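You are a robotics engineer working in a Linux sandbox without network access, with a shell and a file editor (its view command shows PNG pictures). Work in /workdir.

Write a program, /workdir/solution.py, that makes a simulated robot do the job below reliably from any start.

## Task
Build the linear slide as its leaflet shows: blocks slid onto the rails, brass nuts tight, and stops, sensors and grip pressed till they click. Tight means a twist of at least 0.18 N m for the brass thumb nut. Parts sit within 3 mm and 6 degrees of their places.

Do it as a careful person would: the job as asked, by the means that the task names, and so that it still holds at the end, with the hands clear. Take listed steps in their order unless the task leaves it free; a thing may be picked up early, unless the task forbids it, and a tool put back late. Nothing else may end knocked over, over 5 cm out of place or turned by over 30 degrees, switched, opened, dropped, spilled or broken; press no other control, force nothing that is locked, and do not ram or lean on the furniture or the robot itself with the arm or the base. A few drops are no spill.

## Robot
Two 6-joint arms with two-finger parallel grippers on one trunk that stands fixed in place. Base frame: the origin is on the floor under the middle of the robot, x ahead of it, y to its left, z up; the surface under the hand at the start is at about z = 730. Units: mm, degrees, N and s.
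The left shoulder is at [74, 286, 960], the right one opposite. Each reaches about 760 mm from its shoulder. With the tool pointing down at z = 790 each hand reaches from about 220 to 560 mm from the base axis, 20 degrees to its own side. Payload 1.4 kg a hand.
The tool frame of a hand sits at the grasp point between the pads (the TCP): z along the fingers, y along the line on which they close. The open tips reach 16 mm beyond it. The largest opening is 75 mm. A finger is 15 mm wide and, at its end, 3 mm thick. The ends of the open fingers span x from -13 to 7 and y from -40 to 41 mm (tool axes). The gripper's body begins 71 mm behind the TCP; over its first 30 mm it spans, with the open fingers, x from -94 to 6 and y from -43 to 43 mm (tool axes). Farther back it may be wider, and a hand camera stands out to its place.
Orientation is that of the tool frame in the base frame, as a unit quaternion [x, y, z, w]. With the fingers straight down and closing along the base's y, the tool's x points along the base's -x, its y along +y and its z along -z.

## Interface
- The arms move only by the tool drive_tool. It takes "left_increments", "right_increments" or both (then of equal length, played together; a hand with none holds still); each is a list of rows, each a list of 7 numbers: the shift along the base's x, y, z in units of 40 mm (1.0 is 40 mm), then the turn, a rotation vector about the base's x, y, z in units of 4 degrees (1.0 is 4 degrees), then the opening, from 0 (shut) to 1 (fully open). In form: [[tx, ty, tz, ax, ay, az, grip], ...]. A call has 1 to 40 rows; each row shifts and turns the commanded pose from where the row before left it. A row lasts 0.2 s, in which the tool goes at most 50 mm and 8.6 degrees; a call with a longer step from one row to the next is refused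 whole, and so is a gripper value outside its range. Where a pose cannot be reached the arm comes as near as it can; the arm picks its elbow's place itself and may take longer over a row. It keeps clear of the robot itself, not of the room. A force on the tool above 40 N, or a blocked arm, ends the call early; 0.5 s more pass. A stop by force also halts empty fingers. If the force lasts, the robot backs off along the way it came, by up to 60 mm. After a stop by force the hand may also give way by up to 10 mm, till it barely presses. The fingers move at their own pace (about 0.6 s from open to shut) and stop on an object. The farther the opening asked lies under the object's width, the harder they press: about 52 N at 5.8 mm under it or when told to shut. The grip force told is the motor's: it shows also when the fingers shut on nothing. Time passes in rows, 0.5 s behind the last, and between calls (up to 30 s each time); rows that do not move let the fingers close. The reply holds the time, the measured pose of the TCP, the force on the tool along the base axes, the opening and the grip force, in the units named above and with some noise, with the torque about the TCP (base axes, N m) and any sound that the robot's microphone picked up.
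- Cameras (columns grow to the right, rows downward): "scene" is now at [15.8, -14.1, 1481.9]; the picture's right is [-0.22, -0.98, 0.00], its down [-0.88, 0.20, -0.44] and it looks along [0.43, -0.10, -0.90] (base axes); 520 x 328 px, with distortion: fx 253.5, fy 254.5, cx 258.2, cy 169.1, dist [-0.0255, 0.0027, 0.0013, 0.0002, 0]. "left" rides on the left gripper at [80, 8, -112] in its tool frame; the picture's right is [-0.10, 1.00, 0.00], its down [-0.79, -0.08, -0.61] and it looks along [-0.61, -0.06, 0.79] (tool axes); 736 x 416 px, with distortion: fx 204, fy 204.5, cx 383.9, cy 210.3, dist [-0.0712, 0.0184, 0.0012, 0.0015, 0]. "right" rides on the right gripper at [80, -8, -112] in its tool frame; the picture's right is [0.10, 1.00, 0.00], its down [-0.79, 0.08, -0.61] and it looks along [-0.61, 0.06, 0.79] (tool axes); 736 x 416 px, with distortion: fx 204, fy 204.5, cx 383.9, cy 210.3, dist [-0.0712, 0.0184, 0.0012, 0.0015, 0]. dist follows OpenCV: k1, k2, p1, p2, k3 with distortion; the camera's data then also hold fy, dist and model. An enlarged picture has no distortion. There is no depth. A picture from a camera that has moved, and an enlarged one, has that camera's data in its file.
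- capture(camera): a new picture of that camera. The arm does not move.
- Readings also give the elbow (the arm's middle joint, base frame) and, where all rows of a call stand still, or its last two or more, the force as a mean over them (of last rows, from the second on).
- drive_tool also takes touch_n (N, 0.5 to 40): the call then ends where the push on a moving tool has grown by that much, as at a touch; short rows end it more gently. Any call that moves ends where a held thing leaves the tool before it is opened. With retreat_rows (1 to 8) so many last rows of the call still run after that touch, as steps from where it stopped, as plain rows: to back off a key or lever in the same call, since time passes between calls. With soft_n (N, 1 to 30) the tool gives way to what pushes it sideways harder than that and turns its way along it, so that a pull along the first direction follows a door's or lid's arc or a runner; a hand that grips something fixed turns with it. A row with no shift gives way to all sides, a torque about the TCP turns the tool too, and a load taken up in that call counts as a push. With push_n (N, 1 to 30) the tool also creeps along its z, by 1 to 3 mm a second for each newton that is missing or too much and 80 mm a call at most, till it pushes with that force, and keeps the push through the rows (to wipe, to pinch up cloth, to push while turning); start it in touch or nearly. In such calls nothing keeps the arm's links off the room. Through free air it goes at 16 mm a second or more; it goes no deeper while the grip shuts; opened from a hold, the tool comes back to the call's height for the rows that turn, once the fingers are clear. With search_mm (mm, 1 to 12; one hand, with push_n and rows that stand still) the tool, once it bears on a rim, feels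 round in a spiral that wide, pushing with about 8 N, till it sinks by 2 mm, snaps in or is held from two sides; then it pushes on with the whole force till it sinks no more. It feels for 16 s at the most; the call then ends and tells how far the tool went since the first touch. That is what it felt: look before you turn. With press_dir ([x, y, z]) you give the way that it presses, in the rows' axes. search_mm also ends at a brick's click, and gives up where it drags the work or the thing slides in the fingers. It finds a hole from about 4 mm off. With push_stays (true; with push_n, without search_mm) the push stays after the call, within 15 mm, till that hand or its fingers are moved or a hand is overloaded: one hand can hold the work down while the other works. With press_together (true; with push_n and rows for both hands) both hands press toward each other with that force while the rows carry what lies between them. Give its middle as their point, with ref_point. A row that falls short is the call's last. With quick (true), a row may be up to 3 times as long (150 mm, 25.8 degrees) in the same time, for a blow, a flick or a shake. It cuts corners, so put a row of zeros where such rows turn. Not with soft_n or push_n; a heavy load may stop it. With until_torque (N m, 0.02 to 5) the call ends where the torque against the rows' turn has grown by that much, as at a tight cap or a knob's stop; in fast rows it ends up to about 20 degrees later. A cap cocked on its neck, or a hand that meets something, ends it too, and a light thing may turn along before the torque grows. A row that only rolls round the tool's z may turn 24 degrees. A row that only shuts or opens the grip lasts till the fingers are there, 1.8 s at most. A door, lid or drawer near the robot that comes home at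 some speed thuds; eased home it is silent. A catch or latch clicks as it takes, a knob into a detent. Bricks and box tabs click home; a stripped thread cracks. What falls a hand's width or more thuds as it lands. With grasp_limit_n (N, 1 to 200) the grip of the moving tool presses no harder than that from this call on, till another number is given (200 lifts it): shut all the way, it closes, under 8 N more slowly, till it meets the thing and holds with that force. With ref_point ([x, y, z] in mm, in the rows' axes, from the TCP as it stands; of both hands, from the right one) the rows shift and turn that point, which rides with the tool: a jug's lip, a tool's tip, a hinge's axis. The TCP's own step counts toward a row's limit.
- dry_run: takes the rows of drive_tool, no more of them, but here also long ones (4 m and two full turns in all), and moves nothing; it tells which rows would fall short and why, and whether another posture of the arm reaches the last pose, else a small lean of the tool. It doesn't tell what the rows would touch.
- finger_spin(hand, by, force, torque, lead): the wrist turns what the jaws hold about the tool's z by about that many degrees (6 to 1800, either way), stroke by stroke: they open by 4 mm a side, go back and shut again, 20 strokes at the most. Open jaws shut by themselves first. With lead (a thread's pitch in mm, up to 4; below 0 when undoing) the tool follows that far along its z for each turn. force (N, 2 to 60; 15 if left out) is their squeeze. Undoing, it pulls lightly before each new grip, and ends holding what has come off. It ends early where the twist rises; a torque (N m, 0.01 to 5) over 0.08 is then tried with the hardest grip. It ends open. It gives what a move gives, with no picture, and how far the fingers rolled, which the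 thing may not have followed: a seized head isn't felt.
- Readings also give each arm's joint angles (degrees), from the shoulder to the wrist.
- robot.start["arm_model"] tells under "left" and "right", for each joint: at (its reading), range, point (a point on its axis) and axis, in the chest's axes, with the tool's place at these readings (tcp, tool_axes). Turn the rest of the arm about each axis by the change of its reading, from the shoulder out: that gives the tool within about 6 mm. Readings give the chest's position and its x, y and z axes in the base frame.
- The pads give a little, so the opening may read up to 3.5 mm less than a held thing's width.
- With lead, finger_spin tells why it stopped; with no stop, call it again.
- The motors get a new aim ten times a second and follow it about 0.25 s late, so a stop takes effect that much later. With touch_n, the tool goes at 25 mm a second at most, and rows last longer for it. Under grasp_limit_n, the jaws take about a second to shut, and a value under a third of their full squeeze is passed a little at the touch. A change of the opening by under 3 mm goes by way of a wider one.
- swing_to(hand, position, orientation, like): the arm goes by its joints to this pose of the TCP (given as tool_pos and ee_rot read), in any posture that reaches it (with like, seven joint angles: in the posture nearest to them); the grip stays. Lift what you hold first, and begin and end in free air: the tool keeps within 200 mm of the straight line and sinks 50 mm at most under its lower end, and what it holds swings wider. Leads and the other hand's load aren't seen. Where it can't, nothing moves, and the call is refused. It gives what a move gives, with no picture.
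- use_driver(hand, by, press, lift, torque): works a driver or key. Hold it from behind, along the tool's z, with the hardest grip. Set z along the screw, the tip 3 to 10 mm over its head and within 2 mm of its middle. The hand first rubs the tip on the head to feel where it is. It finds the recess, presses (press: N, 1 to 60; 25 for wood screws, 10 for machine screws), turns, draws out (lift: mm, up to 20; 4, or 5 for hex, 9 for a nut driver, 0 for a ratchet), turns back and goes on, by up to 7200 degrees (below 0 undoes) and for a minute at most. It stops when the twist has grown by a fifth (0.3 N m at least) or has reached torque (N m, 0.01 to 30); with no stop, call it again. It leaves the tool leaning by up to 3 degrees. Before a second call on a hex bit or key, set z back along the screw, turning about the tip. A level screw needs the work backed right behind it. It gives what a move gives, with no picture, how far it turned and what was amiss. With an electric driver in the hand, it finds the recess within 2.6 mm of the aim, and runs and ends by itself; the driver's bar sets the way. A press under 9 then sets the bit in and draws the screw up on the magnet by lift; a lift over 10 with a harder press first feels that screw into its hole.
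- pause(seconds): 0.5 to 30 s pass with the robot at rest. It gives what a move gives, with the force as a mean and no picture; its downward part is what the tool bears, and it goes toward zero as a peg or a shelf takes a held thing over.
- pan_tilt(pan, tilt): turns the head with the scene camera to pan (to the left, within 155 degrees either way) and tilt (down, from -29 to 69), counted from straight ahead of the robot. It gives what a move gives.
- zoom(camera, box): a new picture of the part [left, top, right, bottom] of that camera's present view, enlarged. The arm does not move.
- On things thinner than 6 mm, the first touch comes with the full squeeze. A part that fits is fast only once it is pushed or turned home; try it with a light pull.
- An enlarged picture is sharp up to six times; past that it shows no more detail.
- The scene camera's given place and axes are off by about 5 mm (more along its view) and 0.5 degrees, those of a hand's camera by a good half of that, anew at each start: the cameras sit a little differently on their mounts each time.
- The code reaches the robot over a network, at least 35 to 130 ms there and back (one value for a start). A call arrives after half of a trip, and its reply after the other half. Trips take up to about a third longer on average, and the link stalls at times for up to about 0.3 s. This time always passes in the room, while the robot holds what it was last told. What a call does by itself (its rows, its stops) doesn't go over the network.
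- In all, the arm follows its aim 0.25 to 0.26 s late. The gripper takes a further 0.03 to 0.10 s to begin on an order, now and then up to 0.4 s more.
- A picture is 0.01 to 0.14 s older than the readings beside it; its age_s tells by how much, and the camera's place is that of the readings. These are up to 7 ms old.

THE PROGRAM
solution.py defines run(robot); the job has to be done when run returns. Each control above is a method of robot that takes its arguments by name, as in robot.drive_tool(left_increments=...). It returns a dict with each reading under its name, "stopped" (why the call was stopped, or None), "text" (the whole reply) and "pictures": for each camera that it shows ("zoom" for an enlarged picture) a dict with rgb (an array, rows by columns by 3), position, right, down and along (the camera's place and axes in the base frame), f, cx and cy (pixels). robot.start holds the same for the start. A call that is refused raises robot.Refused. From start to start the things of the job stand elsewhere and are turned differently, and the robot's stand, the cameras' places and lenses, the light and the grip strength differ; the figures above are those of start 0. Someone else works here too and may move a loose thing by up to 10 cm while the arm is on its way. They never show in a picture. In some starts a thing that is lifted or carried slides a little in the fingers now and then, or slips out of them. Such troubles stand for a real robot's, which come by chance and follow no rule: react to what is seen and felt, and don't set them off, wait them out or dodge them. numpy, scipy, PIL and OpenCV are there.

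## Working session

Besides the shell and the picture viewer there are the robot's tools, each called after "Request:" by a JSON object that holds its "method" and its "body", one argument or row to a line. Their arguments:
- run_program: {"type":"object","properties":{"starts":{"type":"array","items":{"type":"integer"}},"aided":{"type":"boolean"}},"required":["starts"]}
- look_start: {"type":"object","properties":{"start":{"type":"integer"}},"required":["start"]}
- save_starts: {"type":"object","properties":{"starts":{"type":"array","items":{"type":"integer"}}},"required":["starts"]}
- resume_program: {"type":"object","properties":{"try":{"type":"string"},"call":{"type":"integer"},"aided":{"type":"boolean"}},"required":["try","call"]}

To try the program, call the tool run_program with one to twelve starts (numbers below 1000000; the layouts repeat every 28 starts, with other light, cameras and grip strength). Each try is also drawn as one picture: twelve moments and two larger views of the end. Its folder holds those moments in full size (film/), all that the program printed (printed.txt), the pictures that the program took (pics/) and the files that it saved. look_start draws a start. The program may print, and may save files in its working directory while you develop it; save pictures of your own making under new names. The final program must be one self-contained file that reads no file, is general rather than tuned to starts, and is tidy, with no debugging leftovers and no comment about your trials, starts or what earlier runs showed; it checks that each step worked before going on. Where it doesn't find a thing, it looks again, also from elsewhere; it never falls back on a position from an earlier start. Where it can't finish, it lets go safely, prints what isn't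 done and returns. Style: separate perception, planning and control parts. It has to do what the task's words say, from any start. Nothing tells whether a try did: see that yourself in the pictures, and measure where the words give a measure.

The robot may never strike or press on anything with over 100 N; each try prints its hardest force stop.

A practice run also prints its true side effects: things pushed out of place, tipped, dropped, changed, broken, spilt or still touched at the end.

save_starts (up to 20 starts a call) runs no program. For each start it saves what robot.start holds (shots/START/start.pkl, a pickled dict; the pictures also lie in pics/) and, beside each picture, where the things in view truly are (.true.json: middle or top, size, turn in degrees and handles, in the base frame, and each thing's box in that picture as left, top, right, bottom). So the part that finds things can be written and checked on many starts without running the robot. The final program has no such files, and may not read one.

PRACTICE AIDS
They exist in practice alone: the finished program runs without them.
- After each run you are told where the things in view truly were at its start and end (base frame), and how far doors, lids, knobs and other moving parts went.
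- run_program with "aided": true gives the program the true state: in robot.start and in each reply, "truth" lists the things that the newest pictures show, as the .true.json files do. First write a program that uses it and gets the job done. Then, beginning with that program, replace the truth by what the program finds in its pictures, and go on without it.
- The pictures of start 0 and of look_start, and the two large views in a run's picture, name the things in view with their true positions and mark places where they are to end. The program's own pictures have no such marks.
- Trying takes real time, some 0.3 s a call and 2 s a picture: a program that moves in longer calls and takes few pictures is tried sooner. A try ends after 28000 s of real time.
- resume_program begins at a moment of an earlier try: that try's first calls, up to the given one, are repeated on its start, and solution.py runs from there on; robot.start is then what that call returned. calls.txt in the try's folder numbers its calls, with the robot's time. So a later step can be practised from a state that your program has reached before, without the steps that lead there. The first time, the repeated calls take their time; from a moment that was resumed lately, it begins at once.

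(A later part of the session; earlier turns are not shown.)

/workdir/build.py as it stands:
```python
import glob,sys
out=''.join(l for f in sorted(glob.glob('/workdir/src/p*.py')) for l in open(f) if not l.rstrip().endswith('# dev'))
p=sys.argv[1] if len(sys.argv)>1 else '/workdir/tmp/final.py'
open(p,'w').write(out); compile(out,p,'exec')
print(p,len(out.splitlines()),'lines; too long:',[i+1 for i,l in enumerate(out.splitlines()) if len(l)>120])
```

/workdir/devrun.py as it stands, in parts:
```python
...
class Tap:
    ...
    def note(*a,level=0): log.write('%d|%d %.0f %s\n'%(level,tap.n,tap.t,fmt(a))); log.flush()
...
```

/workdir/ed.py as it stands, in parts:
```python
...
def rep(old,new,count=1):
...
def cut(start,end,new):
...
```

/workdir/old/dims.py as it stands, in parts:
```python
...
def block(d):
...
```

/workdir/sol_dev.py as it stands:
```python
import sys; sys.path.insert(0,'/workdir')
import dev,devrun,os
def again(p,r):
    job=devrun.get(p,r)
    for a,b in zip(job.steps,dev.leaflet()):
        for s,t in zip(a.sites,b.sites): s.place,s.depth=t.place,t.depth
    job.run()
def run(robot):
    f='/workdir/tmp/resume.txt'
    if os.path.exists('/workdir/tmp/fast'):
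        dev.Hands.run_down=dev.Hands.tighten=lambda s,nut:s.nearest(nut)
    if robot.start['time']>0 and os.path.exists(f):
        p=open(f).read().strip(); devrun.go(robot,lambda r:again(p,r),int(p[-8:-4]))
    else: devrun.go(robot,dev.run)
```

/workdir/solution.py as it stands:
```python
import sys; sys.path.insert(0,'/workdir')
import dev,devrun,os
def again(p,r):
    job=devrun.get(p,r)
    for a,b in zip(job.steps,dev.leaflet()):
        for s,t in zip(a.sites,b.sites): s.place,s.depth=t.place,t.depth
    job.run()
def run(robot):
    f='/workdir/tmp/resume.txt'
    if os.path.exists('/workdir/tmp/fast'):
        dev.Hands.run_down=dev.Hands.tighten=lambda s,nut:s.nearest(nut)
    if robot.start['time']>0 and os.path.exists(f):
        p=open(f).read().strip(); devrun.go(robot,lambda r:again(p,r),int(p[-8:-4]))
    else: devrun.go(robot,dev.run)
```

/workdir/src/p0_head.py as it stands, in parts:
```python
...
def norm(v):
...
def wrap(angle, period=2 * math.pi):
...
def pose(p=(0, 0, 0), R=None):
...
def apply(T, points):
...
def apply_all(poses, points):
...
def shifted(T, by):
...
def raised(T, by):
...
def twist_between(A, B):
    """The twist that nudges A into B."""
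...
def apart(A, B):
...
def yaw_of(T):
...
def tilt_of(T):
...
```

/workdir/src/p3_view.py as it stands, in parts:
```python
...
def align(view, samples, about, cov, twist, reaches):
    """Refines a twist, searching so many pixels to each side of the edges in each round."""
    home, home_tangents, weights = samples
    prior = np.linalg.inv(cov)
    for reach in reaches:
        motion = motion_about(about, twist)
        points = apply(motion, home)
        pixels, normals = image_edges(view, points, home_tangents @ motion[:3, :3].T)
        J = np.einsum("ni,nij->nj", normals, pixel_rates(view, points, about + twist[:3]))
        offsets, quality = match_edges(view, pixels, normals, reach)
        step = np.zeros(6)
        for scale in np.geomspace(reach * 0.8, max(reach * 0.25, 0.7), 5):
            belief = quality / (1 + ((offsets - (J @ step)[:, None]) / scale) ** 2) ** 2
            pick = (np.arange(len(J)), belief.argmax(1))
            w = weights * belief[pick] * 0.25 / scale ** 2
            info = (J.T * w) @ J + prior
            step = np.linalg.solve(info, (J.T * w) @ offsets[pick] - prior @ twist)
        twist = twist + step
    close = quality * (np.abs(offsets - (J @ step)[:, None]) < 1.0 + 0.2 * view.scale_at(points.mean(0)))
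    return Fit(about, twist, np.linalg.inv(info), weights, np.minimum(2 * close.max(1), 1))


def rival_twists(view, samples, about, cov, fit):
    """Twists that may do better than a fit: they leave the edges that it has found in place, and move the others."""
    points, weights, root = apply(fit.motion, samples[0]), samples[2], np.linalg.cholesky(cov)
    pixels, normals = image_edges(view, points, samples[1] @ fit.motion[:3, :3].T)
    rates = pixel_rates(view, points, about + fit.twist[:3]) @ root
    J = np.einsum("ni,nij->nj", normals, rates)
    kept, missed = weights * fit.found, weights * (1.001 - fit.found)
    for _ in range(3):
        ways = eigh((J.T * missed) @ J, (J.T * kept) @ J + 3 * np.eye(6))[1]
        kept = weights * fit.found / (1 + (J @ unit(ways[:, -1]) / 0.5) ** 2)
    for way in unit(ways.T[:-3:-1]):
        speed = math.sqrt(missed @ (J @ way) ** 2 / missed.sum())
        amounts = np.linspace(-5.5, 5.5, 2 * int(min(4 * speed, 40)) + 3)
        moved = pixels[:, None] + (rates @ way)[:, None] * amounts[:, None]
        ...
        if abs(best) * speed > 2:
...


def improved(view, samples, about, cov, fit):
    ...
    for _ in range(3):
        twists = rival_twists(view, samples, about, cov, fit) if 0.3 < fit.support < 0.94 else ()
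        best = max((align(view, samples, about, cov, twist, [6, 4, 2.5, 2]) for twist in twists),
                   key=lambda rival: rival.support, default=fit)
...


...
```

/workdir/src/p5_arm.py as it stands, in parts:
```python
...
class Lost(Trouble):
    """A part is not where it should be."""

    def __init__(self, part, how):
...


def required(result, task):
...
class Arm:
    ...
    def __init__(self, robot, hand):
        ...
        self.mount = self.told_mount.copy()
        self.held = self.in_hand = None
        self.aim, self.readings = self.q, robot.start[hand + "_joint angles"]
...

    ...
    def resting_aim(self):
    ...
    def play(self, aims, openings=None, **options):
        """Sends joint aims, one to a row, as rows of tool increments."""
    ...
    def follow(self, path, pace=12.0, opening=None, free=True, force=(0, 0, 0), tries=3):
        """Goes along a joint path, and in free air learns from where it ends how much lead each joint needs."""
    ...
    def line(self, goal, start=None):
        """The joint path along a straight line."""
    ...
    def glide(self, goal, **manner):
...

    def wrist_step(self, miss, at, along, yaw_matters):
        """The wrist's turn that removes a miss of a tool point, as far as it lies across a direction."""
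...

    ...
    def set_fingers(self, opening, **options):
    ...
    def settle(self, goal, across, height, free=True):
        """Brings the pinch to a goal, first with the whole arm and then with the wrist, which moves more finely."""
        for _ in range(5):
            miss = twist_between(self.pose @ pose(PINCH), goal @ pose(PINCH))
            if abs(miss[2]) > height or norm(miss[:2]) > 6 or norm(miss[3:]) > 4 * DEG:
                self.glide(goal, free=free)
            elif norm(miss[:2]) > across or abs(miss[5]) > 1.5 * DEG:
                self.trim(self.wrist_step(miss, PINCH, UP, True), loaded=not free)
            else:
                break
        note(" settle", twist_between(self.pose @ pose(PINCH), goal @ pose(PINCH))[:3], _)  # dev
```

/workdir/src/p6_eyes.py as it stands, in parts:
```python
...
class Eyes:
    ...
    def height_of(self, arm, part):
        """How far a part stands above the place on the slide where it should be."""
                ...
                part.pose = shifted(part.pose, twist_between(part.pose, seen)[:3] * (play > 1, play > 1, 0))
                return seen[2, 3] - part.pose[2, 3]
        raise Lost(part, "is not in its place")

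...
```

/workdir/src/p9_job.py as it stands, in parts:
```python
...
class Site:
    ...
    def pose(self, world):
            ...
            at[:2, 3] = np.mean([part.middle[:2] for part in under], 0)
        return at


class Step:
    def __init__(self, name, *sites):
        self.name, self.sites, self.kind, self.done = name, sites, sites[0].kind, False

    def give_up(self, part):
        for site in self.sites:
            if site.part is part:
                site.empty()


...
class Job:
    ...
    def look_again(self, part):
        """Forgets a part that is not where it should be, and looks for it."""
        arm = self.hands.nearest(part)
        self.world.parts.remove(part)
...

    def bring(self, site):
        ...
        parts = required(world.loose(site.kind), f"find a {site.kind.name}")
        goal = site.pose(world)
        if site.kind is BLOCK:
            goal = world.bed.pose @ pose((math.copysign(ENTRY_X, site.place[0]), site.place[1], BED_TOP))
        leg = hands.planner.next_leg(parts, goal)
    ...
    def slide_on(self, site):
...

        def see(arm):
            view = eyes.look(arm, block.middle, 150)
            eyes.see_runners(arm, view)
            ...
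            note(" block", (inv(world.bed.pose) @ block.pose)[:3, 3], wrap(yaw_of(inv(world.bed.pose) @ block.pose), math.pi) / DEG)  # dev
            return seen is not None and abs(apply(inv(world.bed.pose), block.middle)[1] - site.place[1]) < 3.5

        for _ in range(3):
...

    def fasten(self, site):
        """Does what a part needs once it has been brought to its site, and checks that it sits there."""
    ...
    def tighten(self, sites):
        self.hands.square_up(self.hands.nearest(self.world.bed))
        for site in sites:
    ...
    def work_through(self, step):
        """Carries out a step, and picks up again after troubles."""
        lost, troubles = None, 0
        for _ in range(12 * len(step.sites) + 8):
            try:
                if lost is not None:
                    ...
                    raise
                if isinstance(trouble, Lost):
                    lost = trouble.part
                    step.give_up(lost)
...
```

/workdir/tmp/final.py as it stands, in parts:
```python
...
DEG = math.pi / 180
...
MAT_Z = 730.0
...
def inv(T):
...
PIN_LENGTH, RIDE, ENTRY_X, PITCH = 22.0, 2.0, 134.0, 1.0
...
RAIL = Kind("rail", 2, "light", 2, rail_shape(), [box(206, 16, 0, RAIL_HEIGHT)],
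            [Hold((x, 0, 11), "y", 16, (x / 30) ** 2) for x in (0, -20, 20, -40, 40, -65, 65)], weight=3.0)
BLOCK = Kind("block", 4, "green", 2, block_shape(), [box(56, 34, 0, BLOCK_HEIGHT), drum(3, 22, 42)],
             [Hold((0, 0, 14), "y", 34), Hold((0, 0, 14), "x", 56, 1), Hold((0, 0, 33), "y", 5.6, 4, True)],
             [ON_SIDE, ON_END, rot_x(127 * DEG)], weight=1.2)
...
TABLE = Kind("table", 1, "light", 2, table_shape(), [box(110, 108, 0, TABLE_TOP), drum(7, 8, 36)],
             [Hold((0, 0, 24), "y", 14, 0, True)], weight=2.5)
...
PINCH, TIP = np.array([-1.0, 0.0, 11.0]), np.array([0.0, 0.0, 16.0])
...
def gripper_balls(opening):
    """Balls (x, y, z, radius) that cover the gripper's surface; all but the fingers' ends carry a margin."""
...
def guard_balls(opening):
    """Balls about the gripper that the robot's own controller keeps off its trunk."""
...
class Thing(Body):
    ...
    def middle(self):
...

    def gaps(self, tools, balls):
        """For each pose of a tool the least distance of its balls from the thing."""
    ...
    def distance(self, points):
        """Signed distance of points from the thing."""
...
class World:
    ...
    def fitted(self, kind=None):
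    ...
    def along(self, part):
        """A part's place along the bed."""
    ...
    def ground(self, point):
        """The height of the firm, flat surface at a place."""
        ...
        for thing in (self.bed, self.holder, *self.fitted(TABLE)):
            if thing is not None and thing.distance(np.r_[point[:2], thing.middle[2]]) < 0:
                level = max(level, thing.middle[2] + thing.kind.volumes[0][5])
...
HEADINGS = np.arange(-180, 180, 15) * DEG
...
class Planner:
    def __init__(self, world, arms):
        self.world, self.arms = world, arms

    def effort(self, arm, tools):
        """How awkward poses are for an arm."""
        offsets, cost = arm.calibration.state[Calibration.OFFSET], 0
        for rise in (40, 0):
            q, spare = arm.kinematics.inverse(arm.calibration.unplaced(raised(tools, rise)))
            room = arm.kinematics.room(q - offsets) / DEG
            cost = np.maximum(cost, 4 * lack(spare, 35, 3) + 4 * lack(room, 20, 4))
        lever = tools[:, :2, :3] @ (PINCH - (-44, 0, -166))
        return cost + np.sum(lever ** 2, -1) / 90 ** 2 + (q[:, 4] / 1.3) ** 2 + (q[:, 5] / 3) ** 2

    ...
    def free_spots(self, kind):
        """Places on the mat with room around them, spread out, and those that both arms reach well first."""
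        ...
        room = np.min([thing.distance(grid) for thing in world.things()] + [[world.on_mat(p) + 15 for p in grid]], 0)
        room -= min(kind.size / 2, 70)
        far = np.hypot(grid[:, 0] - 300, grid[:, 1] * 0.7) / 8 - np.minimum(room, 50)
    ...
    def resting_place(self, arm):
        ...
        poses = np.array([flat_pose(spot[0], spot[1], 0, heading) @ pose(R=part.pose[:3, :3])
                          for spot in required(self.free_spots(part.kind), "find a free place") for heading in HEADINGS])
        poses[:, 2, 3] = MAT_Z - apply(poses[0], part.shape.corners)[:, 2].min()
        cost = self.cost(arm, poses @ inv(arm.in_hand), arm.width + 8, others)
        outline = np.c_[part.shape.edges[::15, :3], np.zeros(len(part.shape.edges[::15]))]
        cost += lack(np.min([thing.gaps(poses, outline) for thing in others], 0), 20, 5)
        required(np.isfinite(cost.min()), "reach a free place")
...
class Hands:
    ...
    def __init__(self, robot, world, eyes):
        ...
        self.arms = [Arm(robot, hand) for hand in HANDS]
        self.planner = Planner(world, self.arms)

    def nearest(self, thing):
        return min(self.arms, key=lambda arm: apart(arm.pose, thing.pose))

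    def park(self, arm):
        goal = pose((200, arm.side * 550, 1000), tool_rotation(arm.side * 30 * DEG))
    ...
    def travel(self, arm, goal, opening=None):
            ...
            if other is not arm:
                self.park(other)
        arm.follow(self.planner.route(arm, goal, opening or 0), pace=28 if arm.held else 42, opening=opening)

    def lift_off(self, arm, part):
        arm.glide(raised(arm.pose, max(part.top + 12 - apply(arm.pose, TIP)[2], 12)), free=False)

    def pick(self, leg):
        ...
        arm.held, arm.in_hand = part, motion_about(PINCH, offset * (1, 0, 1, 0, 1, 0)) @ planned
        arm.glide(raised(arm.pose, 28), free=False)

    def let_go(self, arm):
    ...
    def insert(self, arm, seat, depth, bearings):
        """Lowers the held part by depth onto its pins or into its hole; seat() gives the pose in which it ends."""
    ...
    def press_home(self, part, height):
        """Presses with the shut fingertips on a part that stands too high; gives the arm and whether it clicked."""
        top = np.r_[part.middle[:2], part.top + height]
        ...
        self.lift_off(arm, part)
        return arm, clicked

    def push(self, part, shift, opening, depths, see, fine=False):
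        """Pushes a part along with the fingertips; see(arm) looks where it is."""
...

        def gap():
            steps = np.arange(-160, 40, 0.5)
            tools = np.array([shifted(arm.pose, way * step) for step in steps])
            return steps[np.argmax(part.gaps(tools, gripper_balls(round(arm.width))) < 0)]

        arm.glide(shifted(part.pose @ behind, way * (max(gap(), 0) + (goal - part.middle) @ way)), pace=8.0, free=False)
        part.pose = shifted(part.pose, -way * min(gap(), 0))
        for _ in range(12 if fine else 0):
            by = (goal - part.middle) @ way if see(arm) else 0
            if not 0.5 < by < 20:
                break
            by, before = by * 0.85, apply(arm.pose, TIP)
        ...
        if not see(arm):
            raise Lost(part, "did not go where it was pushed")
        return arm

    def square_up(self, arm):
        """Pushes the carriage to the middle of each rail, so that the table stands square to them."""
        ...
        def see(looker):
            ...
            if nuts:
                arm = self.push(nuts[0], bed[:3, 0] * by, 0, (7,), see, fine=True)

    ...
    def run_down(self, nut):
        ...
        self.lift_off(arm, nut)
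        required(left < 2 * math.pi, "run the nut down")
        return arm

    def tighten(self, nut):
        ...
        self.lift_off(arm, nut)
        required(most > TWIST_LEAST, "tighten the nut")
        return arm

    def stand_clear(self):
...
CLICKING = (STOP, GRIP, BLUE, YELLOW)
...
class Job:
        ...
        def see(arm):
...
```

```bash
cd /workdir && cat > /tmp/e.py <<'E'
import sys; sys.path.insert(0,'/workdir')
from ed import *
rep('''    prior = np.linalg.inv(cov)
    for reach in reaches:
''','''    prior, first = np.linalg.inv(cov), twist
    for reach in reaches:
        pull = prior @ (twist - first * (reach > 2))
''')
rep('offsets[pick] - prior @ twist)','offsets[pick] - pull)')
rep('twist, [6, 4, 2.5, 2]) for twist','twist, [4, 2.5, 2]) for twist')
# --- planner: avoid, free spots
rep('''        self.world, self.arms = world, arms

    def effort''','''        self.world, self.arms = world, arms
        self.mishaps = []

    def avoid(self, arm):
        """Makes plans shy of the pose in which an arm has just had trouble."""
        self.mishaps.append((arm, arm.pose))

    def effort''')
rep('''        lever = tools[:, :2, :3] @ (PINCH - (-44, 0, -166))
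''','''        for at in (at for who, at in self.mishaps if who is arm):
            off = np.sum((tools - at)[:, :2, 3] ** 2, 1) / 50 ** 2 + np.sum((tools - at)[:, :3, :3] ** 2, (1, 2)) / 0.25
            cost = cost + 3 * np.exp(-off)
        lever = tools[:, :2, :3] @ (PINCH - (-44, 0, -166))
''')
rep("room -= min(kind.size / 2, 70)","room -= 70 if kind is TABLE else min(kind.size / 2, 25)")
rep('''                          for spot in required(self.free_spots(part.kind), "find a free place") for heading in HEADINGS])
        poses[:, 2, 3] = MAT_Z - apply(poses[0], part.shape.corners)[:, 2].min()
''','''                          for spot in self.free_spots(part.kind) for heading in HEADINGS] + [arm.taken_from])
        poses[:, 2, 3] += MAT_Z - apply_all(poses, part.shape.corners)[..., 2].min(1)
''')
rep('''for thing in others], 0), 20, 5)''','''for thing in others], 0), 20, 2)''')
rep("self.held = self.in_hand = None","self.held = self.in_hand = self.taken_from = None")
# --- skills
rep('''                self.park(other)
''','''                self.park(other)
        self.working = arm
        if opening is not None and self.world.robot.gaps(goal[None], guard_balls(arm.width))[0] < 40:
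            arm.set_fingers(opening)
''')
rep('''        self.planner = Planner(world, self.arms)
''','''        self.planner, self.working = Planner(world, self.arms), self.arms[0]
''')
cut('    def nearest(self, thing):','    def park','')
rep('self.hands.nearest(part)','self.hands.working',2)
rep('self.hands.square_up(self.hands.nearest(self.world.bed))','self.hands.square_up()',2)
rep('def square_up(self, arm):','def square_up(self):')
rep('        see(arm)\n        for _ in range(4):','        see(self.working)\n        for _ in range(4):')
rep('arm = self.push(nuts[0]','self.push(nuts[0]')
rep('''        arm.glide(raised(arm.pose, 28), free=False)
''','''        arm.taken_from = part.pose
        if part.kind is BLOCK and any(part.distance(apply(rail.pose, rail.shape.corners)).min() < 0
                                      for rail in self.world.fitted(RAIL)):
            x = self.world.along(part)
            arm.glide(shifted(arm.pose, self.world.bed.pose[:3, 0] * (math.copysign(ENTRY_X + 6, x) - x)), free=False)
        arm.glide(raised(arm.pose, 28), free=False)
''')
cut('''        def gap():
            steps''','''        for _ in range(12 if fine''','''        def gap():
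            """How far the fingers are from the part along the way; below 0 if they would be in it."""
            steps = np.arange(-100, 40, 0.5)
            level = raised(arm.pose, (part.pose @ behind - arm.pose)[2] @ (*TIP, 1))
            touch = part.gaps(np.array([shifted(level, way * step) for step in steps]), gripper_balls(round(arm.width)))
            return steps[np.argmax(touch < max(touch.min(), 0) + 0.01)]

        arm.shove(part.pose @ behind, way * (max(gap(), 0) + (goal - part.middle) @ way))
        part.pose = shifted(part.pose, -way * min(gap(), 0))
        note(" pushed", goal - part.middle, "tip z", apply(arm.pose, TIP)[2] - part.pose[2, 3])  # dev
''')
rep('''            raise Lost(part, "did not go where it was pushed")
        return arm
''','''            raise Lost(part, "did not go where it was pushed")
''')
rep('''    def wrist_step(self''','''    def shove(self, start, shift):
        """Goes slowly from a pose by a shift, in stages, and gives up when the hand lags as if against a jam."""
        count = math.ceil(norm(shift) / 30)
        for stage in range(count):
            goal = shifted(start, shift * (stage + 1) / count)
            self.follow(self.line(goal), pace=8.0, free=False)
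            note(" shove", twist_between(self.pose @ pose(TIP), goal @ pose(TIP))[:3])  # dev
            if apart(self.pose, goal) > 15:
                self.play([self.resting_aim()] * 2)
                break

    def wrist_step(self''')
rep('''stands too high; gives the arm and whether it clicked."""''','''stands too high; tells whether it clicked."""''')
rep("return arm, clicked","return clicked")
rep('''"run the nut down")
        return arm
''','''"run the nut down")
''')
rep('''"tighten the nut")
        return arm
''','''"tighten the nut")
''')
# --- job
cut('''        for _ in range(3):
            self.hands.push(block''','    def fasten','''        for _ in range(5):
            x = world.along(block)
            entering = abs(x) > ENTRY_X - 28
            goal = math.copysign(ENTRY_X - 44, x) if entering else site.place[0]
            if abs(goal - x) > 0.6:
                self.hands.push(block, world.bed.pose[:3, 0] * (goal - x), 0, (11 if entering else 5.5,), see, not entering)
            if abs(site.place[0] - world.along(block)) < 15:
                block.pose = world.bed.pose @ pose((world.along(block), *site.place[1:]))
                return
        raise Lost(block, "does not run onto its rail")

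    def check_seat(self, site):
        """Looks whether a part is down in its place, and presses it home if it is not or has not clicked."""
        part = site.part
        for presses_left in (2, 1, 0):
            height = self.eyes.height_of(self.hands.working, part)
            if height is None and site.clicked:
                return
            if height is None:
                raise Lost(part, "is not in its place")
            if height < (2.5 if site.clicked else 1.5 if site.kind not in CLICKING else -9 if presses_left else 0.6):
                return
            if presses_left:
                site.clicked = self.hands.press_home(part, height)
        raise Lost(part, "does not go home")

''')
rep('self.check_seat(site, self.hands.working)','self.check_seat(site)')
rep('''                return seen[2, 3] - part.pose[2, 3]
        raise Lost(part, "is not in its place")''','''                return seen[2, 3] - part.pose[2, 3]
        return None''')
rep('where it should be."""\n        for span','where it should be; None if it is not there."""\n        for span')
rep('''            return seen is not None and abs(apply(inv(world.bed.pose), block.middle)[1] - site.place[1]) < 3.5
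''','''            return seen is not None and site.in_line(world, block)
''')
rep('''class Step:''','''XXclass Step:''')
rep('''        return at


XXclass Step:''','''        return at

    def in_line(self, world, block):
        """Whether a block stands so that it can be pushed along the rail to this site."""
        at = inv(world.bed.pose) @ block.pose
        yaw, outward = wrap(yaw_of(at), math.pi), math.copysign(1, self.place[0])
        front = at[1, 3] - outward * 28 * yaw - self.place[1]
        return -10 < at[0, 3] * outward < ENTRY_X + 15 and abs(front) < 2.2 and max(abs(yaw), tilt_of(at)) < 6 * DEG


class Step:''')
rep('''        goal = site.pose(world)
        if site.kind is BLOCK:
''','''        parts = [part for part in parts if world.bed.distance(part.middle) < 40
                 and world.ground(part.middle) > MAT_Z] or parts
        goal = site.pose(world)
        if site.kind is BLOCK:
            site.part = next((part for part in parts if site.in_line(world, part)), None)
            if site.part is not None:
                return
''')
rep('''        parts = [part for part in parts if world.bed.distance(part.middle) < 40
                 and world.ground(part.middle) > MAT_Z] or parts
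''','''        parts = [part for part in parts if world.bed.covers(part.middle)] or parts
''')
rep('''    def gaps(self, tools, balls):''','''    def covers(self, point):
        """Whether a point lies over or under the thing."""
        return self.distance(np.r_[point[:2], self.middle[2]]) < 0

    def gaps(self, tools, balls):''')
rep("thing.distance(np.r_[point[:2], thing.middle[2]]) < 0:","thing.covers(point):")
rep('''                if isinstance(trouble, Lost):
''','''                if troubles > 1 or not isinstance(trouble, Lost):
                    self.hands.planner.avoid(self.hands.working)
                if isinstance(trouble, Lost):
''')
rep('''        lost, troubles = None, 0
''','''        lost, troubles = None, 0
        self.hands.planner.mishaps.clear()
''')
E
python /tmp/e.py; sed -i 's/lambda s,nut:s.nearest(nut)/lambda s,nut:None/' sol_dev.py; cp sol_dev.py solution.py; export OMP_NUM_THREADS=1; python c9.py 019_start3 0 50; python -m pyflakes --version; python build.py; timeout 300 python c4.py 4 | tail -32 | cut -c1-150
```

```text
0028_see rail 0.80 -> 0.87 [-0.08  5.01  0.53] [-0.87 -0.01  0.08] 0.03s
0032_held rail 0.72 -> 0.84 [-0.21  5.28  0.56] [-0.73 -0.02 -0.06] 0.03s
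0032_see bed 0.72 -> 0.91 [0.01 3.15 0.11] [-0.19 -0.03  0.05] 0.04s
0034_held rail 0.75 -> 0.85 [0.07 5.4  0.6 ] [-0.72 -0.    0.1 ] 0.03s
0034_see bed 0.72 -> 0.90 [0.03 3.17 0.11] [-0.16 -0.02  0.07] 0.04s
0049_held rail 0.82 -> 0.92 [0.09 5.06 0.58] [-0.65 -0.    0.11] 0.03s
0049_see bed 0.75 -> 0.90 [-0.04  3.14  0.12] [-0.07 -0.08  0.02] 0.03s
11
/workdir/tmp/final.py 2571 lines; too long: [352, 1474, 2145, 2455]
4 rai:l1/10 rai:l1/10 blo:l5/30[l-0/5] blo:r2/20[l-0/25] blo:rG7/10l1/10[l-0/5] blo:r5/25[l-0/15] sto:l0/10 sto:r1/25 sto:l2/30 sto:r5/55 tab:l0/10 nu
python3.13: No module named pyflakes
```

Request:
{"method": "run_program", "body": {
  "starts": [0,1,3,4]
}}

```text
start 0: the program ran to its end; ended at 129 s after 92 calls; force stops 0; side effects: none; picture: runs/021_start0/film.png
truly, at the start (base frame, mm): slide bed middle [405.0, -22.0, 742.0], turned -90.0 degrees; slide rail middle [267.0, 9.0, 737.0], turned -92.0 degrees; slide rail middle [206.0, 18.0, 737.0], turned 88.0 degrees; runner block middle [544.0, -361.0, 751.0], turned -56.0 degrees; runner block middle [275.0, -369.0, 751.0], turned -86.0 degrees; runner block middle [516.0, -262.0, 751.0], turned -65.0 degrees; runner block middle [211.0, -414.0, 751.0], turned -8.0 degrees; slide table middle [407.0, 314.0, 748.0], turned 89.0 degrees; white scale bar middle [315.0, 252.0, 737.0], turned 82.0 degrees; brass thumb nut middle [186.0, -352.0, 737.0], turned 160.0 degrees; red end stop middle [205.0, -253.0, 742.0], turned -63.0 degrees; brass thumb nut middle [205.0, -158.0, 737.0], turned 125.0 degrees; red end stop middle [390.0, -335.0, 749.0], turned -37.0 degrees; brass thumb nut middle [219.0, -223.0, 737.0], turned 167.0 degrees; red end stop middle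 [207.0, -311.0, 749.0], turned -73.0 degrees; brass thumb nut middle [449.0, -298.0, 737.0], turned 144.0 degrees
truly, at the end (base frame, mm): slide bed middle [405.0, -22.0, 742.0], turned -90.0 degrees; slide rail middle [441.0, -22.0, 751.0], turned -90.0 degrees; slide rail middle [206.0, 18.0, 737.0], turned 88.0 degrees; runner block middle [544.0, -361.0, 751.0], turned -56.0 degrees; runner block middle [275.0, -369.0, 751.0], turned -86.0 degrees; runner block middle [516.0, -262.0, 751.0], turned -65.0 degrees; runner block middle [211.0, -414.0, 751.0], turned -8.0 degrees; slide table middle [407.0, 314.0, 748.0], turned 89.0 degrees; white scale bar middle [315.0, 252.0, 737.0], turned 82.0 degrees; brass thumb nut middle [186.0, -352.0, 737.0], turned 160.0 degrees; red end stop middle [205.0, -253.0, 742.0], turned -63.0 degrees; brass thumb nut middle [205.0, -158.0, 737.0], turned 125.0 degrees; red end stop middle [390.0, -335.0, 749.0], turned -37.0 degrees; brass thumb nut middle [219.0, -223.0, 737.0], turned 167.0 degrees; red end stop middle [207.0, -311.0, 749.0], turned -73.0 degrees; brass thumb nut middle [449.0, -298.0, 737.0], turned 144.0 degrees
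Stopped: the left arm fell short
Not done: rails, blocks, stops, table, nuts, grip, sensors, scale bar
calls 92 sim 129 real 105

start 1: the program ran to its end; ended at 133 s after 77 calls; force stops 0; side effects: none; picture: runs/021_start1/film.png
truly, at the start (base frame, mm): slide bed middle [405.0, 28.0, 742.0], turned -90.0 degrees; slide rail middle [179.0, 202.0, 737.0], turned -93.0 degrees; slide rail middle [219.0, 152.0, 737.0], turned -89.0 degrees; runner block middle [503.0, -176.0, 751.0], turned 175.0 degrees; runner block middle [588.0, -229.0, 751.0], turned -13.0 degrees; runner block middle [432.0, -207.0, 751.0], turned -75.0 degrees; runner block middle [198.0, -55.0, 751.0], turned 164.0 degrees; slide table middle [420.0, 346.0, 748.0], turned -80.0 degrees; white scale bar middle [322.0, 347.0, 737.0], turned -91.0 degrees; brass thumb nut middle [196.0, -378.0, 737.0], turned -75.0 degrees; red end stop middle [182.0, -213.0, 749.0], turned 132.0 degrees; brass thumb nut middle [265.0, -137.0, 737.0], turned -31.0 degrees; red end stop middle [414.0, -291.0, 749.0], turned 2.0 degrees; brass thumb nut middle [253.0, -268.0, 737.0], turned -107.0 degrees; red end stop middle [512.0, -259.0, 749.0], turned 156.0 degrees; brass thumb nut middle [273.0, -216.0, 737.0], turned -17.0 degrees
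truly, at the end (base frame, mm): slide bed middle [405.0, 28.0, 742.0], turned -90.0 degrees; slide rail middle [179.0, 202.0, 737.0], turned -93.0 degrees; slide rail middle [441.0, 28.0, 751.0], turned -90.0 degrees; runner block middle [503.0, -176.0, 751.0], turned 175.0 degrees; runner block middle [588.0, -229.0, 751.0], turned -13.0 degrees; runner block middle [432.0, -207.0, 751.0], turned -75.0 degrees; runner block middle [198.0, -55.0, 751.0], turned 164.0 degrees; slide table middle [420.0, 346.0, 748.0], turned -80.0 degrees; white scale bar middle [322.0, 347.0, 737.0], turned -91.0 degrees; brass thumb nut middle [196.0, -378.0, 737.0], turned -75.0 degrees; red end stop middle [182.0, -213.0, 749.0], turned 132.0 degrees; brass thumb nut middle [265.0, -137.0, 737.0], turned -31.0 degrees; red end stop middle [414.0, -291.0, 749.0], turned 2.0 degrees; brass thumb nut middle [253.0, -268.0, 737.0], turned -107.0 degrees; red end stop middle [512.0, -259.0, 749.0], turned 156.0 degrees; brass thumb nut middle [273.0, -216.0, 737.0], turned -17.0 degrees
Stopped: the left arm fell short
Not done: rails, blocks, stops, table, nuts, grip, sensors, scale bar
calls 77 sim 133 real 137

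start 3: the program ran to its end; ended at 1108 s after 826 calls; force stops 0; side effects: none; picture: runs/021_start3/film.png
truly, at the start (base frame, mm): slide bed middle [505.0, 78.0, 742.0], turned -90.0 degrees; slide rail middle [379.0, 25.0, 737.0], turned -89.0 degrees; slide rail middle [310.0, 39.0, 737.0], turned -106.0 degrees; runner block middle [566.0, -180.0, 751.0], turned -83.0 degrees; runner block middle [723.0, -242.0, 751.0], turned -93.0 degrees; runner block middle [496.0, -133.0, 751.0], turned -95.0 degrees; runner block middle [628.0, -272.0, 751.0], turned -63.0 degrees; slide table middle [646.0, 382.0, 748.0], turned 39.0 degrees; white scale bar middle [422.0, 374.0, 737.0], turned 118.0 degrees; brass thumb nut middle [365.0, -130.0, 737.0], turned -23.0 degrees; red end stop middle [456.0, -299.0, 753.0], turned 45.0 degrees; brass thumb nut middle [374.0, -182.0, 737.0], turned 55.0 degrees; red end stop middle [328.0, -279.0, 749.0], turned 89.0 degrees; brass thumb nut middle [299.0, -191.0, 737.0], turned 109.0 degrees; red end stop middle [377.0, -249.0, 749.0], turned -156.0 degrees; brass thumb nut middle [656.0, -179.0, 737.0], turned 34.0 degrees
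truly, at the end (base frame, mm): slide bed middle [505.0, 78.0, 742.0], turned -90.0 degrees; slide rail middle [541.0, 78.0, 751.0], turned -90.0 degrees; slide rail middle [469.0, 78.0, 751.0], turned -90.0 degrees; runner block middle [541.0, 49.0, 767.0], turned -90.0 degrees; runner block middle [469.0, 48.0, 767.0], turned -90.0 degrees; runner block middle [541.0, 106.0, 767.0], turned -90.0 degrees; runner block middle [468.0, 106.0, 767.0], turned -90.0 degrees; slide table middle [505.0, 78.0, 786.0], turned 90.0 degrees; white scale bar middle [432.0, 78.0, 751.0], turned -90.0 degrees; brass thumb nut middle [468.0, 106.0, 789.0], turned -83.0 degrees; red end stop middle [469.0, 164.0, 755.0], turned 105.0 degrees; brass thumb nut middle [541.0, 49.0, 789.0], turned 56.0 degrees; red end stop middle [541.0, -8.0, 755.0], turned 134.0 degrees; brass thumb nut middle [541.0, 106.0, 789.0], turned 79.0 degrees; red end stop middle [541.0, 164.0, 755.0], turned -156.0 degrees; brass thumb nut middle [469.0, 48.0, 789.0], turned -43.0 degrees
The slide is built.
calls 826 sim 1108 real 937

start 4: the program ran to its end; ended at 1941 s after 1454 calls; force stops 0; side effects: none; picture: runs/021_start4/film.png
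truly, at the start (base frame, mm): slide bed middle [455.0, 128.0, 742.0], turned -90.0 degrees; slide rail middle [311.0, 114.0, 737.0], turned -86.0 degrees; slide rail middle [270.0, 67.0, 737.0], turned -88.0 degrees; runner block middle [582.0, -94.0, 751.0], turned -89.0 degrees; runner block middle [546.0, -195.0, 751.0], turned -78.0 degrees; runner block middle [486.0, -100.0, 751.0], turned -158.0 degrees; runner block middle [476.0, -214.0, 751.0], turned -93.0 degrees; slide table middle [504.0, 375.0, 748.0], turned -7.0 degrees; white scale bar middle [330.0, 433.0, 737.0], turned 118.0 degrees; brass thumb nut middle [309.0, -141.0, 737.0], turned -179.0 degrees; red end stop middle [584.0, 35.0, 749.0], turned -87.0 degrees; brass thumb nut middle [328.0, -48.0, 737.0], turned -115.0 degrees; red end stop middle [358.0, -202.0, 753.0], turned 156.0 degrees; brass thumb nut middle [280.0, -70.0, 737.0], turned 96.0 degrees; red end stop middle [695.0, -201.0, 749.0], turned 65.0 degrees; brass thumb nut middle [279.0, -191.0, 737.0], turned -23.0 degrees
truly, at the end (base frame, mm): slide bed middle [455.0, 128.0, 742.0], turned -90.0 degrees; slide rail middle [419.0, 128.0, 751.0], turned -90.0 degrees; slide rail middle [492.0, 127.0, 751.0], turned -90.0 degrees; runner block middle [418.0, 82.0, 767.0], turned -90.0 degrees; runner block middle [418.0, 157.0, 767.0], turned -90.0 degrees; runner block middle [492.0, 137.0, 767.0], turned -90.0 degrees; runner block middle [492.0, 81.0, 767.0], turned -90.0 degrees; slide table middle [257.0, 58.0, 748.0], turned 150.0 degrees; white scale bar middle [330.0, 433.0, 737.0], turned 118.0 degrees; brass thumb nut middle [309.0, -141.0, 737.0], turned -179.0 degrees; red end stop middle [419.0, 214.0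, 755.0], turned -95.0 degrees; brass thumb nut middle [328.0, -48.0, 737.0], turned -115.0 degrees; red end stop middle [491.0, 41.0, 756.0], turned -165.0 degrees; brass thumb nut middle [280.0, -70.0, 737.0], turned 96.0 degrees; red end stop middle [419.0, 42.0, 755.0], turned 49.0 degrees; brass thumb nut middle [279.0, -191.0, 737.0], turned -23.0 degrees
Stopped: the table does not go in
Not done: table, nuts, grip, sensors, scale bar
calls 1454 sim 1940 real 1802
```

```bash
cd /workdir; for s in 0 1; do grep -E "LEG|RAKE|out of reach|RESYNC" runs/021_start$s/log.txt | sed -E 's/hand out of reach, approached as far as the arm can//; s/ \/ (left|right) joints allow.*//; s/ +/ /g' | cut -c3-190 | head -12; done; ./L 021_start3 0 2000 "TROUBLE|STOPPED|RAKE|seated|square|rub|shove|pushed|fingers" | cut -c1-110
```

```text
22 26 LEG rail(263,13,737|88,0|0.97) right site cost 1.0 hold [ 0. 0. 11.] y head 88 90 lean 15 15 [437.67 -17.94 744. ]
49 62 LEG rail(202,23,737|88,0|0.97) left site cost 10.3 hold [ 0. 0. 11.] y head -92 -90 lean 50 50 [365.67 -17.58 744. ]
52 73 > left : row 18 (row 18: the arm would meet the robot's body; short by 14.0 mm and 2.0 degrees)
53 74 RESYNC True
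54 76 LEG rail(202,23,737|-92,0|0.97) left site cost 12.7 hold [40. 0. 11.] y head -92 -90 lean 40 40 [365.67 -17.58 744. ]
56 79 > left : row 2 (row 2: the arm would meet the robot's body; short by 20.0 mm and 3.0 degrees)
57 80 RESYNC True
58 81 LEG rail(202,23,737|88,0|0.97) left site cost 14.9 hold [-65. 0. 11.] y head -92 -90 lean 35 35 [365.67 -17.58 744. ]
60 84 > left : row 4 (row 4: the arm would meet the robot's body; short by 15.0 mm and 0.0 degrees)
61 84 RESYNC False
63 87 RESYNC True
63 87 LEG rail(202,23,737|-92,0|0.97) left site cost 15.2 hold [ 0. 0. 11.] y head -92 -90 lean 50 50 [365.67 -17.58 744. ]
22 26 LEG rail(218,153,737|90,0|0.98) right site cost 1.0 hold [ 0. 0. 11.] y head 90 90 lean 15 15 [440.19 29.38 744. ]
45 54 RAKE rail(178,204,737|87,0|0.95) (array([54.92, -2.93, 0. ]), 45, (4, 7, 10))
48 67 > left : row 12 (row 12: the arm would meet the robot's body; short by 35.0 mm and 3.0 degrees)
49 68 RESYNC True
49 68 RAKE rail(178,204,737|87,0|0.95) (array([54.92, -2.93, 0. ]), 45, (4, 7, 10))
51 74 > left : row 1 (row 1: the arm would meet the robot's body; short by 12.0 mm and 2.0 degrees)
52 75 RESYNC True
52 75 RAKE rail(178,204,737|87,0|0.95) (array([54.92, -2.93, 0. ]), 45, (4, 7, 10))
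54 80 > left : row 1 (row 1: the arm would meet the robot's body; short by 10.0 mm and 2.0 degrees)
55 81 RESYNC True
55 81 RAKE rail(178,204,737|87,0|0.95) (array([54.92, -2.93, 0. ]), 45, (4, 7, 10))
57 87 > left : row 1 (row 1: the arm would meet the robot's body; short by 11.0 mm and 2.0 degrees)
3 6 fingers left 0.99 325.00 [4.5 0.3 -5.9]
4 6 fingers right 0.98 314.00 [-3.7 1.7 -0.4]
43 54 seated rail [-0.17 -0.38 0.3] 0.20
66 80 seated rail [0.36 0.2 1.01] 0.18
92 116 shove [0.18 -12.57 -0.3]
93 118 shove [0.97 -35.08 -0.3]
94 119 pushed [-0.18 -35.23 -0.6] tip z 12.05
103 130 shove [-0.35 -6.86 -0.7]
104 132 shove [0.61 -3.15 -1.5]
104 132 pushed [-0.14 -2.09 0.0] tip z 12.29
115 145 shove [1.75 -5.04 1.0]
116 147 shove [1.79 -3.47 0.0]
117 149 shove [1.57 -6.91 -0.2]
117 149 pushed [0.16 -6.72 -0.2] tip z 16.88
150 193 shove [-3.45 11.5 -3.23]
151 195 shove [-1.6 9.58 -3.23]
151 195 pushed [-0.03 9.47 -0.6] tip z 14.35
162 209 shove [-1.57 4.58 -1.1]
163 211 shove [-1.51 4.57 -0.6]
164 213 shove [-1.1 5.05 -0.75]
164 213 pushed [-0.01 5.42 -0.1] tip z 16.98
216 289 shove [0.99 -13.08 0.5]
217 291 shove [3.5 -34.91 0.16]
218 292 pushed [0.2 -35.6 -0.68] tip z 11.44
226 302 shove [-0.5 -7.11 -0.41]
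227 304 shove [-1.33 -3.41 -1.3]
227 304 pushed [-0.11 -2.48 0.0] tip z 12.07
236 315 shove [-1.81 -5.67 -1.5]
237 317 shove [-1.36 -5.23 -2.1]
238 319 shove [-0.94 -3.6 -2.55]
238 319 pushed [0.18 -2.76 -0.1] tip z 19.24
271 364 TROUBLE the block is not where it was seen
302 406 shove [-2.94 13.32 -0.3]
303 408 shove [-1.74 6.79 -1.5]
303 408 pushed [0.85 6.19 -0.8] tip z 12.54
311 418 shove [-2.14 5.25 -0.6]
312 420 shove [-2.52 6.32 -1.1]
313 422 shove [-2.14 4.03 -2.2]
313 422 pushed [0.12 2.98 -0.2] tip z 18.77
354 474 seated stop [-0.06 0.26 0.2] 0.05
357 482 TROUBLE the stop is not where it was seen
392 524 seated stop [-0.1 -0.28 0.57] 0.24
448 598 seated stop [-0.18 0.25 0.4] 0.16
486 654 seated stop [-0.15 0.16 1.7] 0.18
495 665 seated stop [-0.37 -0.02 0.4] 0.44
532 717 rub [4.9 -8.26 -0.72] (0, 0)
533 718 rub [4.49 -6.97 -0.7] (1.6, 0)
534 720 rub [4.64 -5.47 -0.7] (-1.6, 0)
535 721 rub [4.11 -4.32 -0.7] (0, 1.3)
536 722 rub [3.22 -1.03 -1.1] (0, -1.3)
537 723 rub [3.16 -1.06 -1.2] (3, 0)
538 724 rub [2.96 -1.06 -1.2] (-3, 0)
552 740 rub [2.54 -4.73 -0.7] (0, 0)
553 741 rub [2.6 -4.12 -0.88] (1.6, 0)
554 743 rub [2.78 -3.78 -0.9] (-1.6, 0)
555 744 rub [2.76 -2.75 -0.9] (0, 1.3)
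556 745 rub [2.54 -1.93 -1.1] (0, -1.3)
557 746 rub [2.3 -1.22 -1.19] (3, 0)
558 747 rub [3.13 -0.73 -1.0] (-3, 0)
571 762 rub [1.32 -1.61 -1.0] (0, 0)
572 763 rub [1.29 -0.74 -1.1] (1.6, 0)
573 764 rub [1.66 -0.57 -1.1] (-1.6, 0)
574 765 rub [1.77 -0.17 -1.2] (0, 1.3)
575 766 rub [1.68 -0.16 -1.2] (0, -1.3)
576 768 rub [1.63 -0.52 -1.3] (3, 0)
577 769 rub [2.31 0.08 -1.1] (-3, 0)
592 784 seated table [0.5 0.26 0.17] 0.07
614 815 rub [0.05 0.23 -0.4] (0, 0)
621 826 STOPPED the left arm fell short [-33.09 -16.58 44.0 -45.2 22.3 58.9]
621 826 TROUBLE the left arm fell short
700 939 rub [2.05 -0.17 -0.3] (0, 0)
701 940 rub [2.64 0.62 -0.3] (1.6, 0)
702 941 rub [2.82 0.31 -0.3] (-1.6, 0)
703 942 rub [2.37 0.32 -0.5] (0, 1.3)
704 943 rub [2.29 0.5 -0.6] (0, -1.3)
705 944 rub [2.09 -0.25 -0.6] (3, 0)
706 946 rub [4.62 0.64 -0.1] (-3, 0)
712 955 square [np.float64(0.8), np.float64(0.8), np.float64(0.8), np.float64(0.8)]
742 995 seated grip [0.67 -0.15 -0.3] 0.26
743 995 square [np.float64(0.4), np.float64(0.4), np.float64(0.5), np.float64(0.5)]
769 1027 seated blue sensor [0.24 -0.02 0.2] 0.12
797 1065 rub [-0.03 -0.74 -0.4] (0, 0)
804 1072 seated yellow sensor [0.15 0.01 0.3] 0.73
824 1102 seated scale bar [-0.18 0.28 0.4] 0.34
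```

```bash
cd /workdir && ./L 021_start4 0 900 "SITE|LEG|TROUBLE|STOPPED|RAKE|seated|square|pushed|fingers" | cut -c1-120
```

```text
3 5 fingers left 0.99 332.00 [6.9 2.0 -3.8]
4 5 fingers right 0.98 332.00 [3.5 -0.6 -2.6]
22 26 SITE rail [0. 36. 14.]
22 26 LEG rail(272,67,737|91,0|0.97) left site cost 1.1 hold [0. 0. 11.] y head -89 -90 lean 10 10 [493.95 127.43 744.]
46 59 seated rail [0.15 0.46 0.8] 0.43
46 59 SITE rail [0. -36. 14.]
46 59 LEG rail(313,114,737|94,0|0.98) left site cost 1.1 hold [0. 0. 11.] y head -86 -90 lean 10 10 [421.95 127.7 744.]
67 83 seated rail [0.06 -0.09 0.7] 0.11
67 83 SITE block [-28.2 36. 16.]
67 83 LEG block(488,-100,740|21,0|0.94) left site cost 5.1 hold [0. 0. 33.] y head -54 15 lean 30 30 [494.45 261.43 744.
97 126 pushed [-0.32 -2.31 -0.3] tip z 13.43
107 140 pushed [0.01 -0.77 0.1] tip z 19.21
121 150 SITE block [28.2 36. 16.]
121 150 LEG block(477,-215,740|87,0|0.94) right site cost 1.7 hold [0. 0. 14.] y head 87 90 lean 25 25 [493.45 -6.57 744
150 197 pushed [0.77 7.64 -0.2] tip z 13.50
161 220 pushed [0.06 5.85 0.0] tip z 15.91
171 227 SITE block [-28.2 -36. 16.]
171 227 LEG block(547,-195,740|101,0|0.95) right ground cost 7.3 hold [0. 0. 14.] x head 11 60 lean 15 15 [280. 160. 730
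188 260 SITE block [-28.2 -36. 16.]
188 260 LEG block(280,159,741|-30,0|0.95) left site cost 1.3 hold [0. 0. 14.] y head -30 -90 lean 5 5 [422.45 261.7 744.
213 302 pushed [-0.17 -8.7 -0.42] tip z 12.70
223 317 pushed [0.01 -2.14 0.0] tip z 17.94
233 325 SITE block [28.2 -36. 16.]
233 325 LEG block(584,-95,740|90,0|0.96) right site cost 5.0 hold [0. 0. 33.] y head 30 30 lean 30 30 [421.45 -6.3 744.]
245 346 TROUBLE the block slipped out of the fingers
247 348 SITE block [28.2 -36. 16.]
247 348 LEG block(438,-17,755|92,0|0.93) left site cost 1.1 hold [0. 0. 14.] y head -88 -90 lean 10 10 [421.45 -6.3 744.
283 407 pushed [-1.01 39.4 -0.37] tip z 11.12
286 410 TROUBLE the block did not go where it was pushed
288 412 SITE block [28.2 -36. 16.]
288 412 LEG block(423,-2,755|88,0|0.96) left site cost 1.1 hold [0. 0. 14.] y head -92 -90 lean 10 10 [421.45 -6.3 744.]
335 478 pushed [-0.28 42.26 -0.6] tip z 7.02
338 481 TROUBLE the block did not go where it was pushed
340 483 SITE block [28.2 -36. 16.]
340 483 LEG block(428,-3,755|95,0|0.95) left site cost 1.1 hold [0. 0. 14.] y head -85 -90 lean 10 10 [421.45 -6.3 744.]
389 546 pushed [1.82 39.65 -0.6] tip z 3.13
406 568 pushed [0.11 5.09 -0.0] tip z 2.82
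420 586 pushed [0.17 47.34 -0.0] tip z 5.27
433 601 pushed [0.19 43.71 0.0] tip z 11.06
449 619 pushed [0.18 42.78 0.0] tip z 11.18
453 623 TROUBLE the block does not run onto its rail
455 625 SITE block [28.2 -36. 16.]
465 641 pushed [-0.55 42.24 -1.4] tip z 8.97
483 664 pushed [0.25 40.13 -0.2] tip z 12.41
501 686 pushed [-0.08 4.93 0.3] tip z 12.80
509 693 SITE stop [-86. 36. 6.]
509 693 LEG stop(263,-131,759|0,0|0.97) left site cost 0.3 hold [0. 0. 32.5] y head -60 -15 lean 10 10 [494.27 213.43 73
566 765 seated stop [-0.35 0.19 1.3] 0.27
578 781 seated stop [-0.27 0.32 0.2] 0.29
590 796 seated stop [-0.33 0.36 0.2] 0.44
590 796 SITE stop [86. 36. 6.]
590 796 LEG stop(359,-202,763|0,0|0.96) right site cost 1.1 hold [0. 0. 32.5] y head 15 45 lean 25 25 [493.63 41.43 736.
614 830 seated stop [-0.19 -0.39 0.4] 0.26
614 830 SITE stop [-86. -36. 6.]
614 830 LEG stop(586,33,760|0,0|0.94) left site cost 1.5 hold [0. 0. 32.5] y head -30 -60 lean 30 30 [422.27 213.7 736.]
680 923 seated stop [-0.18 -0.33 1.4] 0.08
695 943 seated stop [-0.41 0.12 0.0] 0.49
707 958 seated stop [-0.4 0.14 -0.11] 0.45
707 958 SITE stop [86. -36. 6.]
707 958 LEG stop(696,-202,760|0,0|0.94) right site cost 6.2 hold [0. 0. 32.5] y head 45 30 lean 55 55 [421.63 41.7 736.]
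730 993 seated stop [-0.23 0.01 0.4] 0.32
730 993 SITE table [0. 0. 38.]
730 993 LEG table(507,373,734|173,0|0.98) left site cost 0.2 hold [0. 0. 24.] y head 38 -45 lean 10 10 [458.08 127.41 76
883 1215 TROUBLE the table does not go in
891 1228 SITE table [0. 0. 38.]
891 1228 LEG table(517,378,734|-7,0|0.98) left site cost 0.3 hold [0. 0. 24.] y head -7 -90 lean 10 10 [458.09 127.31 76
893 1231 TROUBLE the table is not where it was seen
895 1232 SITE table [0. 0. 38.]
895 1232 LEG table(514,373,734|55,0|0.96) left site cost 0.4 hold [0. 0. 24.] y head 55 -90 lean 10 10 [458.09 127.31 76
```

```bash
cd /workdir && ./L 021_start3 515 592 "see|measure|held|offer|dipped|sunk| in " | cut -c1-100 | awk '/offer/{o=$0;next} {if(o)print o; o=""; print}' | head -48; export OMP_NUM_THREADS=1; ./L 021_start3 495 592 "held" | cut -d' ' -f1 | tr '\n' ' '
```

```text
516 697 see bed 7 0.89 374 [2.3 2.61 0.7] [-0. -0.0 0.3] chi 8
516 697 measure block 0.00 0 [0. 0. 0.] [0. 0. 0.]
516 697 measure block 0.92 68 [0.12 -0.1 0.] [-0.0 0.0 0.0]
516 697 measure block 0.99 105 [-0.17 0. -0.] [-0.0 -0.0 -0.0]
516 697 measure block 0.99 161 [0.12 0.1 -0.] [-0.0 -0. 0.0]
516 697 held table 0.98 314 [0.32 0.0 0.1] [-0.1 0.1 -0.0]
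518 699 see bed 7 0.90 351 [-0.49 -1.2 -0.1] [-0.0 0.1 -0.1] chi 4
518 699 measure block 0.00 0 [0. 0. 0.] [0. 0. 0.]
518 699 measure block 0.91 48 [-0.07 -0.3 -0.] [0. -0. 0.]
518 699 measure block 0.99 110 [-0.16 -0.2 -0.] [-0.0 -0.0 -0.0]
518 699 measure block 0.94 143 [-0.11 -0.2 -0.] [-0.0 -0.0 0.0]
518 699 held table 0.98 302 [-0.01 -0.0 0.1] [0.0 -0.0 -0.0]
529 712 offer [-1.23 0.22 -6.7] [0.4 -0.4 -0.0] across 1.34
531 715 dipped [6.9 -3.75 1.17]
539 726 sunk [2.11 1.33 18.6] 0
540 726 see bed 7 0.91 326 [-1.6 2.5 -1.11] [0.1 0.5 0.1] chi 10
540 726 measure block 0.00 0 [0. 0. 0.] [0. 0. 0.]
540 726 measure block 0.96 47 [-0.07 0.2 -0.] [0. -0. -0.]
540 726 measure block 0.96 82 [-0.34 0.7 -0.] [-0.0 -0.0 0.0]
540 726 measure block 0.99 142 [-0.28 0.1 -0.] [0.0 -0.0 0.0]
540 726 held table 0.99 303 [-0.01 0.0 -0.1] [-0.4 0.2 -0.2]
540 726 in [3.63 -1.49 19.9] [0.1 0.0 0.2]
543 729 see bed 7 0.89 374 [2.69 -0.9 1.8] [-0.2 -0.3 0.1] chi 20
543 729 measure block 0.00 0 [0. 0. 0.] [0. 0. 0.]
543 729 measure block 0.95 74 [0.1 -0.06 0.] [-0.0 0. 0.0]
543 729 measure block 0.98 107 [0.14 -0.2 -0.] [-0.0 -0.0 -0.0]
543 729 measure block 0.99 163 [0.21 0.0 -0.] [-0.0 -0. 0.0]
543 729 held table 0.98 307 [-0.02 -0. -0.0] [0.0 -0.0 0.0]
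545 730 see bed 7 0.91 340 [0.49 -0.0 -0.0] [-0.0 0.0 0.0] chi 1
545 730 measure block 0.00 0 [0. 0. 0.] [0. 0. 0.]
545 730 measure block 0.97 66 [-0.05 0.0 -0.] [0. -0. 0.0]
545 730 measure block 0.99 102 [-0.03 -0.1 -0.] [-0.0 -0.0 -0.0]
545 730 measure block 0.94 152 [0.02 -0.1 -0.] [-0.0 -0.0 0.0]
545 730 held table 0.99 301 [-0.03 -0. 0.1] [-0. -0.0 -0.0]
550 736 offer [-2.61 1.77 -7.5] [0.3 0.0 0.1] across 0.50
551 738 dipped [1.4 -0.84 0.93]
559 748 sunk [2.59 1.58 18.9] 0
560 748 see bed 7 0.90 324 [-1.23 2.8 -0.9] [0.3 0.4 0.0] chi 12
560 748 measure block 0.00 0 [0. 0. 0.] [0. 0. 0.]
560 748 measure block 0.92 46 [-0.1 0.03 -0.] [0.0 -0. -0.]
560 748 measure block 0.99 82 [-0.39 0.4 -0.0] [-0.0 -0.0 0.0]
560 748 measure block 0.96 143 [-0.27 0.0 -0.] [-0. -0.0 0.0]
560 748 held table 0.99 301 [0.08 0.0 -0.1] [-0.1 0.2 0.0]
560 748 in [3.85 -1.54 19.9] [0.1 -0.1 0.1]
563 752 see bed 7 0.85 376 [2.99 -0.8 1.7] [-0.2 -0.4 0.1] chi 17
563 752 measure block 0.00 0 [0. 0. 0.] [0. 0. 0.]
563 752 measure block 0.98 77 [0.08 0.1 0.] [-0. -0. 0.0]
563 752 measure block 0.99 97 [-0.27 0.1 -0.] [-0.0 -0.0 -0.0]
516 518 540 543 545 560 563 565 579 582 584 589 
```

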